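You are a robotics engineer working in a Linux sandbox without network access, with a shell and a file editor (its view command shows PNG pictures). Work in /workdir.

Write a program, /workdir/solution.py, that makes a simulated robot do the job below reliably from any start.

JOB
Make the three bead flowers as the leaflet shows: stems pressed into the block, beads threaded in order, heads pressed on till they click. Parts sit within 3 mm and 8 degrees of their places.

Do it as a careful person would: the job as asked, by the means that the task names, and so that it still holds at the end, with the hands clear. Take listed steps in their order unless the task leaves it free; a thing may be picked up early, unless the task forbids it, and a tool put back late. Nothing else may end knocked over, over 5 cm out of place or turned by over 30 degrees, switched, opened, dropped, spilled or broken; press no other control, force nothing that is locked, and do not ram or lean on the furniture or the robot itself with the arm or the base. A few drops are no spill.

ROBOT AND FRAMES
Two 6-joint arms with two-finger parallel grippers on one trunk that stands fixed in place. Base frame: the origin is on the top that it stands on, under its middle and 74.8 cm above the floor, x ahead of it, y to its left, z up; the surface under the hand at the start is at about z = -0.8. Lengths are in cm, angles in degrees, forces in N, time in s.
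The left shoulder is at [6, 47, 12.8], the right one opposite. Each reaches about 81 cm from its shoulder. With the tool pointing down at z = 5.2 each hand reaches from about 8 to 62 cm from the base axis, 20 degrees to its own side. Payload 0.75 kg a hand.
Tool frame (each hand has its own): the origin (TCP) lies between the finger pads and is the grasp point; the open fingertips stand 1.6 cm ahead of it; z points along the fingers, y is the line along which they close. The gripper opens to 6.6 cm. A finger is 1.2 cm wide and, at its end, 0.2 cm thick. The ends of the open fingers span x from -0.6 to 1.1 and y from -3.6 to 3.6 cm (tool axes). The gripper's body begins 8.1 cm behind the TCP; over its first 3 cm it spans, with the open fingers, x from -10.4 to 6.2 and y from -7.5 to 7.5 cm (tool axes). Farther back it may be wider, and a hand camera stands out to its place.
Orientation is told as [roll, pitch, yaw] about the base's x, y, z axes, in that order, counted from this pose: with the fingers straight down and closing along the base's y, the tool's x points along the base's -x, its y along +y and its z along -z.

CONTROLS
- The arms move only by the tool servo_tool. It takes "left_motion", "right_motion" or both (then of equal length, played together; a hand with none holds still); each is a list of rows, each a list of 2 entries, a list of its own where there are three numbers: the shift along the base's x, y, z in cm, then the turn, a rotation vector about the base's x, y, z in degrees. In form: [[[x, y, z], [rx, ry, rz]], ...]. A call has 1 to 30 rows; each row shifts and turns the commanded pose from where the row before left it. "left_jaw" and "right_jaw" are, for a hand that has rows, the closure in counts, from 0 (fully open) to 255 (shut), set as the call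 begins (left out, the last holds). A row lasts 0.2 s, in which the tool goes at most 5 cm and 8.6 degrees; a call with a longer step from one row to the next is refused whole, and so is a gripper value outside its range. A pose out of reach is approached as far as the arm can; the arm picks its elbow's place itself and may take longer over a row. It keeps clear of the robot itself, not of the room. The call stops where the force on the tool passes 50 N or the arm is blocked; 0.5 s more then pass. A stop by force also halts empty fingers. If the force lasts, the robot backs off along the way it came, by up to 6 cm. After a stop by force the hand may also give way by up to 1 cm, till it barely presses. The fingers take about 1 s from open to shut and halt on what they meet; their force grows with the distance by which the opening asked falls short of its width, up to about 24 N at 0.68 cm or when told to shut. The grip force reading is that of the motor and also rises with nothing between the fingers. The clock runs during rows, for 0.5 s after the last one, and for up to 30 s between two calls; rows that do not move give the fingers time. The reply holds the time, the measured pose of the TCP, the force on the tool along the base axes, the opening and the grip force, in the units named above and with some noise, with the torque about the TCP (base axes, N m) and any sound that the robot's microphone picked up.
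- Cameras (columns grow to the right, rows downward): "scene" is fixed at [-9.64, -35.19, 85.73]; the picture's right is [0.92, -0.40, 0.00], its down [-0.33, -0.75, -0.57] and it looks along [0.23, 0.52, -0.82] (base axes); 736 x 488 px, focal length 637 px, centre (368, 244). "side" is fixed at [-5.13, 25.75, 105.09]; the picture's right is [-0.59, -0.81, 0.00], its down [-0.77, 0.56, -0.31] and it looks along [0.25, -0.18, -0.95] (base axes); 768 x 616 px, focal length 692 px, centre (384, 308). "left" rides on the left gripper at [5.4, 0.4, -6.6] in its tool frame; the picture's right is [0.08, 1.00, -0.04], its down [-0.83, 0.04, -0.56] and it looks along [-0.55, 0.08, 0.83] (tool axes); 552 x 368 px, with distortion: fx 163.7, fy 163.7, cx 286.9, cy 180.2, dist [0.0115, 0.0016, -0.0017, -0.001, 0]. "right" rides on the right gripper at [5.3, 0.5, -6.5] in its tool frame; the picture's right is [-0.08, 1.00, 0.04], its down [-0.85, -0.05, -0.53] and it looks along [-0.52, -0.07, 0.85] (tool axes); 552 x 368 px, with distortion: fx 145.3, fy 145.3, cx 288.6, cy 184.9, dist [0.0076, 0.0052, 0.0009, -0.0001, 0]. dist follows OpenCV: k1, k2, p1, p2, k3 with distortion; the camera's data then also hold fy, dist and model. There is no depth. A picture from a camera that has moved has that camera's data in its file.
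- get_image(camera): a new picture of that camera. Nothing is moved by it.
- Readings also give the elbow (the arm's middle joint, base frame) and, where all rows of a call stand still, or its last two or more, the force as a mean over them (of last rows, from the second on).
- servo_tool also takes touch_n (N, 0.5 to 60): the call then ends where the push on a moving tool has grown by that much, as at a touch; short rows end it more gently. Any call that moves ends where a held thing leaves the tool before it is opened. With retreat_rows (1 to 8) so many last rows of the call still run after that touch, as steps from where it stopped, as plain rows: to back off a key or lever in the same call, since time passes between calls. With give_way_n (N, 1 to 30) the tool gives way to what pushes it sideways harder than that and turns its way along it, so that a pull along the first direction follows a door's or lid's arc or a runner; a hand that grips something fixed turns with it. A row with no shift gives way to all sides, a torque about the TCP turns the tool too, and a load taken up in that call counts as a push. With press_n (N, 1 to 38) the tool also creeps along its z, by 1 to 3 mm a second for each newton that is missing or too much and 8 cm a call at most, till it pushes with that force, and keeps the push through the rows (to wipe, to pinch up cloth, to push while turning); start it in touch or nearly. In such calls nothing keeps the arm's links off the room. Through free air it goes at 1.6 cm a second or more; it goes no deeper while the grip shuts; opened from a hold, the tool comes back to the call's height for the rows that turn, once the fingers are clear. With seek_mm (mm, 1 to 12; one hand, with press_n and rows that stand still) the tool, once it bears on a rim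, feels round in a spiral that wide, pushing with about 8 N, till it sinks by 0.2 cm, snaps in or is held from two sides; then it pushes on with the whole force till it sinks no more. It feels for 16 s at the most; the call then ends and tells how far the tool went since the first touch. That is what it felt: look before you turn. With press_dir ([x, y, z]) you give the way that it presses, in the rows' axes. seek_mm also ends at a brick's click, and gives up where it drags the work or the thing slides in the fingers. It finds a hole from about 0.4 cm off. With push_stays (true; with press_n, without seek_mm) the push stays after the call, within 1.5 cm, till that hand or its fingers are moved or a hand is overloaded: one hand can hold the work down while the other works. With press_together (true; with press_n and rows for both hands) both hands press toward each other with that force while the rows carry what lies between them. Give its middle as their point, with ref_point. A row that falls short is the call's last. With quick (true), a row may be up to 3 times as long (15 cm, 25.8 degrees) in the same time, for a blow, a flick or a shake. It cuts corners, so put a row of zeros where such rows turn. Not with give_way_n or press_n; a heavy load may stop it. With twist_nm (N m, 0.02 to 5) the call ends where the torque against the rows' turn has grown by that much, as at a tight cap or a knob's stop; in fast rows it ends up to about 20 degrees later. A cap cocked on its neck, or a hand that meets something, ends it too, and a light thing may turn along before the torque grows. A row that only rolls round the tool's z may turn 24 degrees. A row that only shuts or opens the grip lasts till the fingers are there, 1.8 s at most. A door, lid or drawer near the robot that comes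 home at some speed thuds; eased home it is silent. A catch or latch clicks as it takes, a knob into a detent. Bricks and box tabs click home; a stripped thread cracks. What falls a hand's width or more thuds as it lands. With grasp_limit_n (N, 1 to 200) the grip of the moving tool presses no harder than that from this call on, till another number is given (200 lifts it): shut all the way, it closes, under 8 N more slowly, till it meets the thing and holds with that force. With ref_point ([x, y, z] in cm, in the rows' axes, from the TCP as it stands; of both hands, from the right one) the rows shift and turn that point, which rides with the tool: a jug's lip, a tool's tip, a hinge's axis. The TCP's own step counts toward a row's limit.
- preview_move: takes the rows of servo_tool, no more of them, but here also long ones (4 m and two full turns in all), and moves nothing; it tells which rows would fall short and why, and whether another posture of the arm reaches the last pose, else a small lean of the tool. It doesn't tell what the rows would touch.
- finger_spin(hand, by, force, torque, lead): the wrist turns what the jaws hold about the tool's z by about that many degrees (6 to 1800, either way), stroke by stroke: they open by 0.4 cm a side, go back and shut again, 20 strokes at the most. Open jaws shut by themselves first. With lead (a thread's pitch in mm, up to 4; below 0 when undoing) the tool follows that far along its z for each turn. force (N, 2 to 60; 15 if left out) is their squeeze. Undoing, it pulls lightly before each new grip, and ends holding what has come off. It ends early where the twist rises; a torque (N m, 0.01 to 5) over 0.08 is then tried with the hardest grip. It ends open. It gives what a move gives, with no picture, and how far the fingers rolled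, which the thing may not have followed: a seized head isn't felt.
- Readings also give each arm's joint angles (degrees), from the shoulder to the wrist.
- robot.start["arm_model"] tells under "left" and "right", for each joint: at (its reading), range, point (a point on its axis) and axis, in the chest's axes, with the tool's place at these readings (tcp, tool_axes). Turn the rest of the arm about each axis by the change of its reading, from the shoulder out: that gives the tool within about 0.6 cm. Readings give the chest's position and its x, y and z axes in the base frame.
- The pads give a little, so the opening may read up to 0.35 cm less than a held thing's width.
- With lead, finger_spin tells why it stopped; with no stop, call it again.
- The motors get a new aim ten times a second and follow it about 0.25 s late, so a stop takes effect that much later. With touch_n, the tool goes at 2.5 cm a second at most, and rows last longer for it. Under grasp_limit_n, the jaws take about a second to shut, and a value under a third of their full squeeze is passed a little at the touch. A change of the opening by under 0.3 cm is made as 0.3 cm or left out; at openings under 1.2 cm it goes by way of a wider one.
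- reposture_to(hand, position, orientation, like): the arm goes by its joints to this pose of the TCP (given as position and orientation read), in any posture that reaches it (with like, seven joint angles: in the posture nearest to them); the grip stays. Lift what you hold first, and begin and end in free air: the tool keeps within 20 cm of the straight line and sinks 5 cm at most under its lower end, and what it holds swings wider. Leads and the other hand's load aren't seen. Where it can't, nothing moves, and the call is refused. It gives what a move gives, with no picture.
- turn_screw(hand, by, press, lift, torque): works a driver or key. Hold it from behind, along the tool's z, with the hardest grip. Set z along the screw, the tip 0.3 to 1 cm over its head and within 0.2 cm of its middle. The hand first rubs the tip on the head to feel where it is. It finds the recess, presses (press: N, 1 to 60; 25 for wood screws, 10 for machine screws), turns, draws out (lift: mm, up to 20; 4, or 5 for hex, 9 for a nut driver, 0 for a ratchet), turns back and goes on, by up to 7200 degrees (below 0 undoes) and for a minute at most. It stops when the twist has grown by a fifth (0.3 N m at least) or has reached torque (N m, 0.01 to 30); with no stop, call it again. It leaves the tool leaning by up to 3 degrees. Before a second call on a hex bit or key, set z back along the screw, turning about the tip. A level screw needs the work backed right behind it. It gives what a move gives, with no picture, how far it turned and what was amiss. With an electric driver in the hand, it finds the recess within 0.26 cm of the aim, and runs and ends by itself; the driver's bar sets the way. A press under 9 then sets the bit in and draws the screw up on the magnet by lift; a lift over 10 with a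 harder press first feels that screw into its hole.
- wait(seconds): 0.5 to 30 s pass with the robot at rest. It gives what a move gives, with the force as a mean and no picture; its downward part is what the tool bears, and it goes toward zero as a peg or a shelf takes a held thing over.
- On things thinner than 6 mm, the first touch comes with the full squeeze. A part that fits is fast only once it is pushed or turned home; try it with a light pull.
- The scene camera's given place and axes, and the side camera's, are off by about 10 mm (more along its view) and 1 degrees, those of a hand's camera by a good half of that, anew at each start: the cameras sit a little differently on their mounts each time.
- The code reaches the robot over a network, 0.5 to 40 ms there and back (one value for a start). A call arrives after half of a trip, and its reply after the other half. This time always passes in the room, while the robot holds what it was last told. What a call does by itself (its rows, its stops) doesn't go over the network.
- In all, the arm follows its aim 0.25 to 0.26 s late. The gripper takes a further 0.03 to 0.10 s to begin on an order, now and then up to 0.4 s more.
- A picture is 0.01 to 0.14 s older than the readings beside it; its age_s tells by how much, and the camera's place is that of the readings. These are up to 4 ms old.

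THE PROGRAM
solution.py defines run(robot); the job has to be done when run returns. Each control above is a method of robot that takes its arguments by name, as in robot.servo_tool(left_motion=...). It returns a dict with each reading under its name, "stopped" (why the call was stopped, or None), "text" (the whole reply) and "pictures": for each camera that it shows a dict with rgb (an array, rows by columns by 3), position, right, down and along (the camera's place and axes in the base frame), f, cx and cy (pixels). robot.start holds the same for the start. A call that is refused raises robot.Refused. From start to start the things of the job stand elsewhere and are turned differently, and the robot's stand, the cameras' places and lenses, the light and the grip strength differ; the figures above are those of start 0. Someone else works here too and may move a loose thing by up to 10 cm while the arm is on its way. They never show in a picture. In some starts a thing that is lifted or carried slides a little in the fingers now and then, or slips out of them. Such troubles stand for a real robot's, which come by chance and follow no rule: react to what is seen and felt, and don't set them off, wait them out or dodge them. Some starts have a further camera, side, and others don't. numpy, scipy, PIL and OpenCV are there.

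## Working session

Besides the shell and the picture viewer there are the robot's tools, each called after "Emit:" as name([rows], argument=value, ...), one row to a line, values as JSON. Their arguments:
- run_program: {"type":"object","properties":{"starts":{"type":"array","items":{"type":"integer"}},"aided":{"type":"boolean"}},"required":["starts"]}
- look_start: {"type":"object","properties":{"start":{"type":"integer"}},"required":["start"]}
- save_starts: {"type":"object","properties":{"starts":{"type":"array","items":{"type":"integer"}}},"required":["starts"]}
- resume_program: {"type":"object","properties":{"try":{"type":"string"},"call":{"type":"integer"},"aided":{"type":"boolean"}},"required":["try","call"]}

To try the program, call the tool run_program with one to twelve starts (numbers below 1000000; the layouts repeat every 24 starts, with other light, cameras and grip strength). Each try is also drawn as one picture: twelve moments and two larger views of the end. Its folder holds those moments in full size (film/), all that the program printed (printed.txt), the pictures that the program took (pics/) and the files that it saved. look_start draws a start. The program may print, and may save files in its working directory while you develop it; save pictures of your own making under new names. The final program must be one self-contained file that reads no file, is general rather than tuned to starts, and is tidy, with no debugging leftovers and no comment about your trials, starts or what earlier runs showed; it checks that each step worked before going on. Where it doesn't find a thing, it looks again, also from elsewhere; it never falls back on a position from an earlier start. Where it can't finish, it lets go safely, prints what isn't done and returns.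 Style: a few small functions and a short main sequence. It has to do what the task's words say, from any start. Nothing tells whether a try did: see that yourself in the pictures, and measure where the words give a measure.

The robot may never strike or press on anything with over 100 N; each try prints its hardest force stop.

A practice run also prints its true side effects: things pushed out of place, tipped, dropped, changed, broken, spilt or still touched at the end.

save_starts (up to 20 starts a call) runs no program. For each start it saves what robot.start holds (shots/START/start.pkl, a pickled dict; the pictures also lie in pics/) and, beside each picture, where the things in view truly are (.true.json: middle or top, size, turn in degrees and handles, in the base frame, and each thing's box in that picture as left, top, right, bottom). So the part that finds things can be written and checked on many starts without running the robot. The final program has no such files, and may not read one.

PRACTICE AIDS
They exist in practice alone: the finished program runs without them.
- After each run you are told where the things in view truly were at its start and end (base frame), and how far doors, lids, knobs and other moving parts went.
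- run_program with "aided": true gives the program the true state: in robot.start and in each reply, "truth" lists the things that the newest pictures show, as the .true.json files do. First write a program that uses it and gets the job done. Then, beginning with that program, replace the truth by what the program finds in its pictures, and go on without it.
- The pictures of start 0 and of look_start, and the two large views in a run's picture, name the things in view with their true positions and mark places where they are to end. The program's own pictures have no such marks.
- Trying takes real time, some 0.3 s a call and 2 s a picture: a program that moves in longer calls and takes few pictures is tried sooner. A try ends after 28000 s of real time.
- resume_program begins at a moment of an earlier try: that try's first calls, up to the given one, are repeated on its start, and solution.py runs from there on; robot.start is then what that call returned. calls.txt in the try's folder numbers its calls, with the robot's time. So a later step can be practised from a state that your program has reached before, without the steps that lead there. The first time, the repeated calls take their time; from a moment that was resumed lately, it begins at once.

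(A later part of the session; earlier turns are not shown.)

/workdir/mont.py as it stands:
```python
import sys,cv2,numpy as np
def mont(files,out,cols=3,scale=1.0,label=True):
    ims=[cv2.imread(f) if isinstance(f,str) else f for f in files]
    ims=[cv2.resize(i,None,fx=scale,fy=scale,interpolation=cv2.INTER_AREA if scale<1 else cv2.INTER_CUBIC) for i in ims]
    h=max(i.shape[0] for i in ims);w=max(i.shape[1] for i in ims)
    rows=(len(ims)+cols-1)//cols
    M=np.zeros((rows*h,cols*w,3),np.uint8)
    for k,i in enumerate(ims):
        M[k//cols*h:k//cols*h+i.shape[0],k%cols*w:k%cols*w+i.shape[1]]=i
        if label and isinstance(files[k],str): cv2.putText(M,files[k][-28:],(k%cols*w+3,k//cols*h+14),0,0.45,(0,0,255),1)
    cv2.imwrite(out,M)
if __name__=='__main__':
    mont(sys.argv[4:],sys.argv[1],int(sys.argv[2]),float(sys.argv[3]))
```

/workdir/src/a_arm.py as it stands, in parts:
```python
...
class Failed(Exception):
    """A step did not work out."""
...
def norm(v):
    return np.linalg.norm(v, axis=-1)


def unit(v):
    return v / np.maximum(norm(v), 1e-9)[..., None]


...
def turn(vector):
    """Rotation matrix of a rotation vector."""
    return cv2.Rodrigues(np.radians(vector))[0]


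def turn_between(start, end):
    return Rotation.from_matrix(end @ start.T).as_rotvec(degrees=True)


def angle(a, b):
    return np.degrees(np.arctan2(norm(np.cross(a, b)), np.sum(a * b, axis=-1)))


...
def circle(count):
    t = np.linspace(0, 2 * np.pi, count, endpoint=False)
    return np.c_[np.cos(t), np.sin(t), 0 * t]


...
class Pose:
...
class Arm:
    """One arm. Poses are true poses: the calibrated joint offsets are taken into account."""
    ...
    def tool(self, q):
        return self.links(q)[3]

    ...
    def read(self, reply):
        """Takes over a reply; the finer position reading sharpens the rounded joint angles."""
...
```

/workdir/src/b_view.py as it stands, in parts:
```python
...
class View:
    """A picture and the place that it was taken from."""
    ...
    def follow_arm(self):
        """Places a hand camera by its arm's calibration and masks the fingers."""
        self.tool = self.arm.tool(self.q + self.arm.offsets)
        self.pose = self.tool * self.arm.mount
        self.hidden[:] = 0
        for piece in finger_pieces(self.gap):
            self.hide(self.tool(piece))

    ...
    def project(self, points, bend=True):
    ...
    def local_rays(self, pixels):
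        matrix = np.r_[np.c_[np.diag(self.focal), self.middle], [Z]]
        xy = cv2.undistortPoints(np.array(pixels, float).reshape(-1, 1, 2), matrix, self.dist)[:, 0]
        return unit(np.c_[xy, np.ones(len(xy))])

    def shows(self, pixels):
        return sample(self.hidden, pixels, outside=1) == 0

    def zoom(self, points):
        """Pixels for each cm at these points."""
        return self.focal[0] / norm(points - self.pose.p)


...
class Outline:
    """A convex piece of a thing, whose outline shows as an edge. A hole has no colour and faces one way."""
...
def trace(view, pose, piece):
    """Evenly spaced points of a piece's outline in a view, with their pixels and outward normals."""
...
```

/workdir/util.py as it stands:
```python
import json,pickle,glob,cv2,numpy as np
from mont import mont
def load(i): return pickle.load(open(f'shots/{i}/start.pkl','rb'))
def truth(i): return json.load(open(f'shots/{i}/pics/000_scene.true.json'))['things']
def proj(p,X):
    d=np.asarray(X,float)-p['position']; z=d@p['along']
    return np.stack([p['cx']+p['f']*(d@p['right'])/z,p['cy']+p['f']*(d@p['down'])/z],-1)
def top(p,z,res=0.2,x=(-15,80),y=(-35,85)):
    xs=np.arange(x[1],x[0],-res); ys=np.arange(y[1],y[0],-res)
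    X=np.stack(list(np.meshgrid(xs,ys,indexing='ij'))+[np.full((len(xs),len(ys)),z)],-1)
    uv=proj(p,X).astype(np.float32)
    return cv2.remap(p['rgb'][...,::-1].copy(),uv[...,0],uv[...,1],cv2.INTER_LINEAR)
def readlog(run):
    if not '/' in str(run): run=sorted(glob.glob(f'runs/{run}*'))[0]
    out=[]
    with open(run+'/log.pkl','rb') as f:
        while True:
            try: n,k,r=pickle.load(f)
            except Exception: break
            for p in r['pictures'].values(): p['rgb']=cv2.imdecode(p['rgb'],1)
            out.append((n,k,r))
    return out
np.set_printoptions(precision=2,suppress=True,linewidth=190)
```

View /workdir/tmp/m.png

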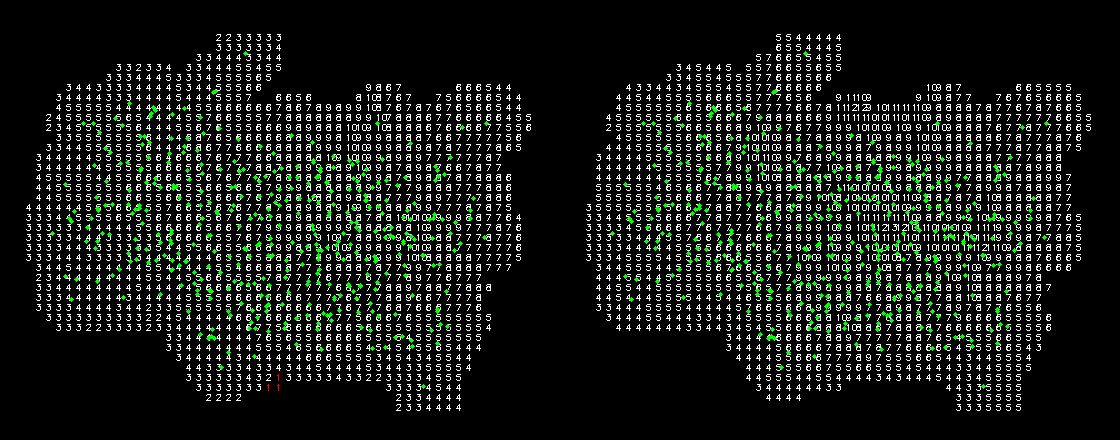

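```bash
cd /workdir && cat > src/c_cal.py <<'E'


# ---------------------------------------------------------------- calibration

class Matches:
    """Spots that show in two pictures each: the two views and the two rays in their cameras' axes."""

    def __init__(self, views):
        self.views, found = views, []
        features = [self.features(view) for view in views]
        for (i, (rays_i, looks_i)), (j, (rays_j, looks_j)) in itertools.combinations(enumerate(features), 2):
            if min(len(rays_i), len(rays_j)) < 2:
                continue
            apart = np.sqrt(np.maximum(2 - 2 * looks_i @ looks_j.T, 0))
            best, two = apart.argmin(1), np.partition(apart, 1, axis=1)
            sure = (two[:, 0] < 0.75 * two[:, 1]) & (apart.argmin(0)[best] == np.arange(len(best)))
            found += [((i, j), (rays_i[k], rays_j[best[k]])) for k in np.flatnonzero(sure)]
        self.pairs, self.rays = map(np.array, zip(*found))

    @staticmethod
    def features(view):
        sift = cv2.SIFT_create(contrastThreshold=0.015, enable_precise_upscale=True)
        spots, looks = sift.detectAndCompute(cv2.cvtColor(view.rgb, cv2.COLOR_RGB2GRAY),
                                             1 - cv2.dilate(view.hidden, np.ones((11, 11))))
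        small = [i for i, spot in enumerate(spots) if spot.size < 12]
        if not small:
            return [], []
        return view.local_rays([spots[i].pt for i in small]), np.sqrt(looks / looks.sum(1, keepdims=True))[small]

    def lines(self, cameras):
        origins = np.array([camera.p for camera in cameras])[self.pairs]
        rays = np.einsum("nkij,nkj->nki", np.array([camera.R for camera in cameras])[self.pairs], self.rays)
        return origins[:, 0], origins[:, 1], rays[:, 0], rays[:, 1]

    def misses(self, cameras):
        """Angles by which the two rays of each match pass each other."""
        a, b, u, v = self.lines(cameras)
        base = unit(a - b)
        return np.degrees(np.sum(np.cross(u, v) * base, 1) / np.hypot(norm(np.cross(u, base)), norm(np.cross(v, base))))

    def points(self):
        """The places of the spots whose rays meet clearly."""
        cameras = [view.pose for view in self.views]
        a, b, u, v = self.lines(cameras)
        normal = np.cross(u, v)
        depth = np.sum(np.cross(b - a, v) * normal, 1) / np.sum(normal * normal, 1)
        return (a + depth[:, None] * u)[(abs(self.misses(cameras)) < 0.15) & (norm(normal) > 0.15) & (depth > 10)]


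def calibrate(arms, matches):
    """Finds the joint offsets and camera mounts with which the rays of all matches meet."""
    spread = np.tile(np.repeat([2.0, 1.5, 3.0, 0.5, 0.5], [1, 2, 3, 3, 3]), len(arms))

    def misses(x):
        for arm, own in zip(arms, np.split(x * spread, len(arms))):
            arm.offsets, arm.mount = own[:6], Pose(arm.told_mount.p + own[6:9], turn(own[9:]) @ arm.told_mount.R)
        return matches.misses([view.arm.tool(view.q + view.arm.offsets) * view.arm.mount for view in matches.views])

    x, eye = np.zeros(len(spread)), np.eye(len(spread))
    for scale in (4, 3, 2, 1.2, 0.7, 0.4, 0.25, 0.15, 0.15, 0.15):
        miss, step = misses(x), np.zeros(len(x))
        slopes = np.stack([(misses(x + 1e-3 * nudge) - miss) / 1e-3 for nudge in eye], 1)
        for _ in range(4):
            weights = 1 / (1 + ((miss + slopes @ step) / scale) ** 2) / scale
            step = -np.linalg.lstsq(np.r_[slopes * weights[:, None], eye], np.r_[miss * weights, x], rcond=None)[0]
        x = x + step
    if np.sum(abs(misses(x)) < 0.15) < max(200, 0.3 * len(miss)):
        raise Failed("the hand cameras' pictures do not fit together")
    for view in matches.views:
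        view.follow_arm()
E
cat > exp/off.py <<'E'
import sys,time,re;sys.path.insert(0,'.')
from util import *
import os
def say(*a): print(*[('%.2f'%x if isinstance(x,float) else x) for x in a])
open('tmp/all.py','w').write(''.join(open(f).read() for f in sorted(glob.glob('src/*.py'))))
exec(compile(open('tmp/all.py').read(),'tmp/all.py','exec'))
def tourviews(run,n=99):
    L=readlog(run)
    class Rb: start=L[0][2]
    A={s:Arm(Rb,s) for s in('left','right')};V=[]
    for name,k,r in L[1:]:
        if name=='get_image':
            V.append(View(r['pictures'][k['camera']],A[k['camera']]))
            if len(V)==n: break
        else:
            for a in A.values(): a.read(r)
    return list(A.values()),V,truth(int(run.split('start')[1])%24)
def draw(v,items,c,half=2.5,size=200):
    u=v.project(c);h=half*v.zoom(c)*1.3;k=size/2/h
    im=cv2.warpAffine(v.rgb[...,::-1].copy(),np.array([[k,0,size/2-k*u[0]],[0,k,size/2-k*u[1]]]),(size,size),flags=cv2.INTER_CUBIC)
    for pose,piece in items:
        for p in trace(v,pose,piece)[1]: cv2.circle(im,tuple(np.round(((p-u)*k+size/2)*8).astype(int)),7,(0,0,255) if v.shows(p) else (255,0,0),-1,16,3)
    return im
E
cat > tmp/o.py <<'E'
exec(open('exp/off.py').read())
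for run in sorted(glob.glob(sys.argv[1])):
    A,V,T=tourviews(run);t=time.time();M=Matches(V);calibrate(A,M);m=M.misses([v.pose for v in V])
    print(run,'%.1fs'%(time.time()-t),len(m),(abs(m)<.15).sum(),np.median(abs(m[abs(m)<.5])),len(M.points()))
    for a in A: print('  ',a.offsets,a.mount.p-a.told_mount.p,turn_between(a.told_mount.R,a.mount.R))
    hole=Outline(circle(16)*.36,None,Z)
    for a in A:
        E=[]
        for o in T[1:13]:
            c=np.array(o['centre'][:2]+[o['foot_top_z'][1]]);vs=[v for v in V if v.arm is a and v.shows(v.project(c)) and angle(v.pose.p-c,Z)<45]
            if len(vs)>2:
                x,s=fit(vs,lambda x,v:[(Pose(c+x),hole)],[.6]*3,.6)
                if s>.7:E.append(x)
        if E: print('   err',len(E),np.median(E,0),np.std(E,0))
E
python3 tmp/o.py 'runs/021*'
```

```text
Traceback (most recent call last):
  File "/workdir/tmp/o.py", line 3, in <module>
    A,V,T=tourviews(run);t=time.time();M=Matches(V);calibrate(A,M);m=M.misses([v.pose for v in V])
                                                    ~~~~~~~~~^^^^^
  File "tmp/all.py", line 510, in calibrate
    raise Failed("the hand cameras' pictures do not fit together")
Failed: the hand cameras' pictures do not fit together
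```

```bash
cd /workdir && python3 - <<'E'
exec(open('exp/off.py').read())
for run in sorted(glob.glob('runs/021*')):
    A,V,T=tourviews(run);M=Matches(V)
    try: calibrate(A,M)
    except Failed: print('F')
    for v in V: v.follow_arm()
    m=abs(M.misses([v.pose for v in V]));k=(M.pairs>10).sum(1)
    print(run,[( (k==i).sum(),(m[k==i]<.15).sum(),(m[k==i]<.5).sum(),(m[k==i]<2).sum()) for i in range(3)])
    for a in A: print('  ',a.offsets,a.mount.p-a.told_mount.p,turn_between(a.told_mount.R,a.mount.R))
E
```

```text
F
runs/021_start48 [(np.int64(779), np.int64(201), np.int64(362), np.int64(444)), (np.int64(996), np.int64(249), np.int64(341), np.int64(418)), (np.int64(529), np.int64(190), np.int64(270), np.int64(318))]
   [-1.42 -0.7   0.37  2.25 -0.76  2.95] [-0.04 -0.81  0.11] [ 0.61  0.36 -0.01]
   [ 0.84  0.35 -0.56 -1.57 -2.55  0.55] [-0.18  0.12 -0.5 ] [-0.03  0.67  0.01]
runs/021_start49 [(np.int64(1054), np.int64(409), np.int64(556), np.int64(675)), (np.int64(1209), np.int64(408), np.int64(526), np.int64(635)), (np.int64(757), np.int64(309), np.int64(392), np.int64(446))]
   [ 0.02 -0.18 -0.42 -0.34 -0.46 -1.24] [ 0.09 -0.1   0.12] [-0.15  0.09  0.04]
   [-0.72 -0.41 -0.33  2.55 -0.79  1.86] [ 0.09  0.68 -0.52] [ 0.41  0.33 -0.01]
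F
runs/021_start51 [(np.int64(1191), np.int64(310), np.int64(617), np.int64(782)), (np.int64(1282), np.int64(274), np.int64(490), np.int64(601)), (np.int64(599), np.int64(201), np.int64(340), np.int64(395))]
   [-0.02 -0.84 -0.03 -1.09  1.78 -1.96] [-0.78 -0.28 -0.34] [-0.62  0.71  0.07]
   [ 0.67 -0.68  1.9  -0.48 -2.07 -2.77] [-0.33  0.02 -1.03] [ 0.85 -0.4  -0.08]
runs/021_start52 [(np.int64(739), np.int64(281), np.int64(361), np.int64(399)), (np.int64(750), np.int64(153), np.int64(210), np.int64(263)), (np.int64(598), np.int64(197), np.int64(278), np.int64(312))]
   [-0.06  0.03 -0.24  1.63  0.69 -3.17] [-0.59  0.23  0.66] [0.15 0.03 0.07]
   [-2.55 -1.16  0.95  4.77  2.62 -2.87] [-0.52  0.41 -0.17] [-0.01 -0.67 -0.12]
```

```bash
cd /workdir && sed -i 's/if np.sum(abs(misses(x)) < 0.15) < max(200, 0.3 \* len(miss))/if np.sum(abs(misses(x)) < 0.15) < max(100, 0.1 * len(miss))/' src/c_cal.py && cat >> tmp/o.py <<'E'
    f=lambda x:np.r_[M.misses([Pose(v.pose.p,v.pose.R@turn(r)) for v,r in zip(V,x.reshape(-1,3))])[abs(m)<1],x*.1]
    o=least_squares(f,np.zeros(3*len(V)),loss='cauchy',f_scale=.1,diff_step=None,max_nfev=30);print('   per view',norm(o.x.reshape(-1,3)),(abs(o.fun)<.15).sum()-len(o.x))
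E
python3 tmp/o.py 'runs/021*'
```

```text
runs/021_start48 1.5s 2304 640 0.09826991870491297 498
   [-1.42 -0.7   0.37  2.25 -0.76  2.95] [-0.04 -0.81  0.11] [ 0.61  0.36 -0.01]
   [ 0.84  0.35 -0.56 -1.57 -2.55  0.55] [-0.18  0.12 -0.5 ] [-0.03  0.67  0.01]
   err 6 [ 0.53 -0.14  0.1 ] [0.15 0.17 0.07]
   err 1 [ 0.7  -0.23  0.15] [0. 0. 0.]
   per view [0.13 0.14 0.53 0.22 0.21 0.62 0.21 0.25 0.16 0.21 0.43 0.61 0.19 0.34 0.13 0.13 0.13 0.33 0.46] 770
runs/021_start49 1.5s 3020 1126 0.07356756479876744 943
   [ 0.02 -0.18 -0.42 -0.34 -0.46 -1.24] [ 0.09 -0.1   0.12] [-0.15  0.09  0.04]
   [-0.72 -0.41 -0.33  2.55 -0.79  1.86] [ 0.09  0.68 -0.52] [ 0.41  0.33 -0.01]
   err 8 [0.54 0.   0.21] [0.04 0.04 0.09]
   err 3 [0.51 0.18 0.34] [0.03 0.04 0.1 ]
   per view [0.17 0.05 0.27 0.29 0.13 0.28 0.25 0.08 0.15 0.17 0.22 0.2  0.15 0.26 0.15 0.21 0.28 0.14 0.16] 1162
runs/021_start51 1.6s 3072 785 0.13604232763632346 581
   [-0.02 -0.84 -0.03 -1.09  1.78 -1.96] [-0.78 -0.28 -0.34] [-0.62  0.71  0.07]
   [ 0.67 -0.68  1.9  -0.48 -2.07 -2.77] [-0.33  0.02 -1.03] [ 0.85 -0.4  -0.08]
   per view [0.99 1.57 2.01 1.37 1.07 0.9  1.05 0.57 1.9  0.56 0.99 1.84 1.09 2.07 1.07 1.24 0.99 1.49 2.24] 1156
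runs/021_start52 1.4s 2087 631 0.0752293754267212 462
   [-0.06  0.03 -0.24  1.63  0.69 -3.17] [-0.59  0.23  0.66] [0.15 0.03 0.07]
   [-2.55 -1.16  0.95  4.77  2.62 -2.87] [-0.52  0.41 -0.17] [-0.01 -0.67 -0.12]
   err 6 [-0.06 -0.35  0.3 ] [0.15 0.12 0.1 ]
   err 4 [-0.59 -0.19  0.09] [0.12 0.06 0.03]
   per view [0.42 0.47 0.29 0.53 0.27 0.31 0.33 0.44 0.35 0.3  0.24 0.27 0.24 0.39 0.14 0.3  0.21 0.25 0.37] 684
```

```bash
cd /workdir && ls && cat src/a_arm.py
```

```text
exp
mkx.sh
mont.py
pics
runs
shots
solution.py
src
start0
tmp
util.py
"""Builds the three bead flowers. Lengths are in cm, angles in degrees, forces in N."""
import itertools
from dataclasses import dataclass, field, replace

import cv2
import numpy as np
from scipy import ndimage
from scipy.optimize import least_squares, linear_sum_assignment
from scipy.spatial import ConvexHull
from scipy.spatial.transform import Rotation

X, Y, Z = np.eye(3)
DOWN = np.diag([-1.0, 1.0, -1.0])


class Failed(Exception):
    """A step did not work out."""


# ---------------------------------------------------------------- geometry

def norm(v):
    return np.linalg.norm(v, axis=-1)


def unit(v):
    return v / np.maximum(norm(v), 1e-9)[..., None]


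def flat(v):
    return v * [1, 1, 0]


def turn(vector):
    """Rotation matrix of a rotation vector."""
    return cv2.Rodrigues(np.radians(vector))[0]


def turn_between(start, end):
    return Rotation.from_matrix(end @ start.T).as_rotvec(degrees=True)


def angle(a, b):
    return np.degrees(np.arctan2(norm(np.cross(a, b)), np.sum(a * b, axis=-1)))


def swing(a, b):
    """The smallest rotation that takes direction a to direction b."""
    return turn(unit(np.cross(a, b)) * angle(a, b))


def heading(v):
    return np.degrees(np.arctan2(v[1], v[0]))


def wrap(degrees, period=360):
    return (degrees + period / 2) % period - period / 2


def circle(count):
    t = np.linspace(0, 2 * np.pi, count, endpoint=False)
    return np.c_[np.cos(t), np.sin(t), 0 * t]


def lattice(*axes):
    return np.stack(np.meshgrid(*axes, indexing="ij"), -1).reshape(-1, len(axes)).astype(float)


def damped_solve(matrix, target, damping=0.06):
    return np.linalg.solve(matrix.T @ matrix + damping**2 * np.eye(matrix.shape[1]), matrix.T @ target)


@dataclass
class Pose:
    p: np.ndarray
    R: np.ndarray = field(default_factory=lambda: np.eye(3))

    def __call__(self, points):
        return self.p + np.asarray(points) @ self.R.T

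    def __mul__(self, other):
        return Pose(self(other.p), self.R @ other.R)

    def __add__(self, shift):
        return Pose(self.p + shift, self.R)

    @property
    def inv(self):
        return Pose(-self.p @ self.R, self.R.T)

    @property
    def axis(self):
        return self.R[:, 2]

    def towards(self, other, share):
        return Pose(self.p + share * (other.p - self.p), turn(share * turn_between(self.R, other.R)) @ self.R)


# ---------------------------------------------------------------- arms

UPPER_ARM, FOREARM, HAND = np.array([5.955, 0, 30]), 30.0, 19.98
FULL_GAP, FINGERTIP = 6.6, 1.6
JOINTS = [0, 1, 3, 4, 5, 6]
STIFFNESS = np.radians([43, 265, 227, 78, 37, 10]) * 100   # N cm for each degree
FRICTION = np.array([0.35, 0.45, 0.3, 0.05, 0.1, 0.1])     # degrees by which a joint trails its aim
SAG, SAG_PER_CM = np.array([0, 0, 0.25, 0, 0.15, 0]), np.array([0, 0.025, 0, 0, 0, 0])
ROW_LIMITS, SINK_STEP = np.array([4.5, 8.3]), 0.4


class Arm:
    """One arm. Poses are true poses: the calibrated joint offsets are taken into account."""

    def __init__(self, robot, side):
        model = robot.start["arm_model"][side]
        self.robot, self.side = robot, side
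        self.sign = model["axis"][0][2]
        self.shoulder = np.add(model["point"][1], robot.start["chest position"])
        self.limits = np.array(model["range"])[JOINTS]
        self.offsets = np.zeros(6)
        self.read(robot.start)
        self.forget_aim()
        self.mount = self.told_mount = self.pose.inv * camera_pose(robot.start["pictures"][side])

    def links(self, q):
        """Frames at the shoulder, the elbow, the wrist and the TCP."""
        upper = Pose(self.shoulder, turn(Z * self.sign * q[0]) @ turn(Y * q[1]))
        fore = upper * Pose(UPPER_ARM, turn(Y * q[2]))
        wrist = fore * Pose(Z * FOREARM, turn(Z * self.sign * q[3]) @ turn(Y * q[4]))
        return upper, fore, wrist, wrist * Pose(Z * HAND, turn(Z * self.sign * q[5]))

    def tool(self, q):
        return self.links(q)[3]

    def jacobian(self, q):
        """Shift and turn of the tool for one degree of each joint."""
        upper, fore, wrist, tool = self.links(q)
        axes = np.array([self.sign * Z, upper.R[:, 1], fore.R[:, 1],
                         self.sign * fore.axis, wrist.R[:, 1], self.sign * tool.axis])
        levers = tool.p - np.array([upper.p, upper.p, fore.p, wrist.p, wrist.p, wrist.p])
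        return np.c_[np.radians(np.cross(axes, levers)), axes].T

    def joints_for(self, pose, spare=1.0):
        """Joint angles for a tool pose, or None where it is out of reach."""
        reach = pose.p - HAND * pose.axis - self.shoulder
        span, upper = norm(reach), norm(UPPER_ARM)
        if not 8 < span < upper + FOREARM - 0.5 - 0.1 * spare:
            return None
        lean = angle(reach, Z) - np.degrees(np.arccos((span**2 + upper**2 - FOREARM**2) / (2 * span * upper)))
        fore = angle(reach, Z) + np.degrees(np.arccos((span**2 + FOREARM**2 - upper**2) / (2 * span * FOREARM)))
        lean -= angle(UPPER_ARM, Z)
        w = (turn(Z * heading(reach)) @ turn(Y * fore)).T @ pose.R
        q = np.array([self.sign * heading(reach), lean, fore - lean, self.sign * heading(w[:, 2]),
                      angle(w[:, 2], Z), self.sign * heading([-w[2, 0], w[2, 1]])])
        inside = np.all((q - self.offsets > self.limits[:, 0] + spare) & (q - self.offsets < self.limits[:, 1] - spare))
        return q if inside and q[4] > 8 + spare and abs(q[3]) < 110 else None

    @property
    def joints(self):
        return self.q + self.offsets

    @property
    def pose(self):
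        return self.tool(self.joints)

    def read(self, reply):
        """Takes over a reply; the finer position reading sharpens the rounded joint angles."""
        def get(name):
            return np.array(reply[f"{self.side}_{name}"])
        q = get("joint angles")[JOINTS]
        rough, weights = self.tool(q), np.repeat([6.0, 1.0], 3)
        told = Rotation.from_euler("xyz", get("orientation"), degrees=True).as_matrix() @ DOWN
        miss = np.r_[get("position") - rough.p, turn_between(rough.R, told)]
        self.q = q + np.linalg.lstsq(np.r_[self.jacobian(q) * weights[:, None], np.eye(6)],
                                     np.r_[miss * weights, np.zeros(6)], rcond=None)[0]
        self.gap, self.push, self.heard = float(get("finger_gap")), get("ft_force")[2], str(reply.get("heard"))

    def forget_aim(self):
        self.aim, self.goal, self.way, self.lead = self.q, self.joints, np.zeros(6), np.zeros(6)

    def sync(self):
        """Makes the pose that the motors aim at equal to the present one, and thereby known."""
        pose = self.tool(self.q)
        self.forget_aim()
        self.read(self.robot.reposture_to(
            hand=self.side, position=pose.p.tolist(), like=np.insert(self.q, 2, 0).tolist(),
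            orientation=Rotation.from_matrix(pose.R @ DOWN).as_euler("xyz", degrees=True).tolist()))

    def rows_to(self, q):
        """Rows that turn the joints evenly to q, aiming beyond it by their friction and sag."""
        self.way = np.clip(self.way + (q - self.goal) / 0.04, -1, 1)
        sag = SAG + SAG_PER_CM * norm(flat(self.links(q)[2].p - self.shoulder))
        start, self.aim, self.goal = self.aim, q - self.offsets + self.lead + FRICTION * self.way - sag, q
        count = 1
        while True:
            poses = [self.tool(between) for between in np.linspace(start, self.aim, count + 1)]
            rows = np.array([[b.p - a.p, turn_between(a.R, b.R)] for a, b in zip(poses, poses[1:])])
            load = np.max(norm(rows) / ROW_LIMITS)
            if load <= 1:
                return rows.tolist()
            count = int(np.ceil(count * load))

    def play(self, path, gap=None):
        """Sends the joints through a list of postures; gap sets the opening of the fingers first."""
        jaw = {} if gap is None else {f"{self.side}_jaw": int(np.clip(255 * (1 - gap / FULL_GAP), 0, 255))}
        rows = [row for q in path for row in self.rows_to(q)]
        for first in range(0, len(rows), 30):
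            reply = self.robot.servo_tool(**{f"{self.side}_motion": rows[first:first + 30]}, **jaw)
            self.read(reply)
            if reply["stopped"]:
                self.forget_aim()
                raise Failed(reply["stopped"])

    def grip(self, gap):
        self.play([self.goal] * 3, gap)

    def postures(self, start, end, step):
        """Joint angles along a straight line of the tool; None for those out of reach."""
        count = int(max(norm(end.p - start.p), norm(turn_between(start.R, end.R)) / 2) / step) + 1
        return [self.joints_for(start.towards(end, (i + 1) / count), 0) for i in range(count)]

    def line(self, pose, step=3.0, gap=None):
        path = self.postures(self.tool(self.goal), pose, step)
        if any(q is None for q in path):
            raise Failed(f"out of the {self.side} arm's reach")
        self.play(path, gap)

    def steer(self, point, gain=0.7):
        """Learns by how much a point of the tool misses its place. The wrist, which sticks least, mends it sideways."""
        pose, jacobian = self.pose, self.jacobian(self.joints)
        miss = np.clip(self.tool(self.goal)(point) - pose(point), -0.7, 0.7) * gain
        moves = jacobian[:3] + np.cross(np.radians(jacobian[3:].T), pose.R @ point).T
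        self.lead = self.lead + damped_solve(jacobian, [0, 0, 0.7 * miss[2], 0, 0, 0])
        self.lead[3:5] += damped_solve(moves[:2, 3:5], miss[:2])

    def sink(self, pose, point=np.zeros(3), steps=4):
        """Comes down onto a pose in short steps, so that no joint sticks or reverses, and steers on the way."""
        self.line(pose + steps * SINK_STEP * Z, 2)
        for left in range(steps - 1, -1, -1):
            self.steer(point)
            self.line(pose + left * SINK_STEP * Z)

    def press(self, pose, force):
        """Bends the soft joints just so far that the tool at this pose pushes straight down with that force."""
        q = self.joints_for(pose, 0)
        q = q + np.degrees(self.jacobian(q)[2] * -force) / STIFFNESS
        self.play(np.linspace(self.goal, q, 3)[1:])


def tool_pose(position, yaw, tilt):
    """The tool with its camera looking towards the yaw and its fingers tilted that way from straight down."""
    return Pose(np.array(position, float), turn(Z * yaw) @ turn(-Y * tilt) @ DOWN)


def camera_pose(picture):
    axes = np.stack([picture[name] for name in ("right", "down", "along")], 1)
    return Pose(np.array(picture["position"], float), Rotation.from_matrix(axes).as_matrix())
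```

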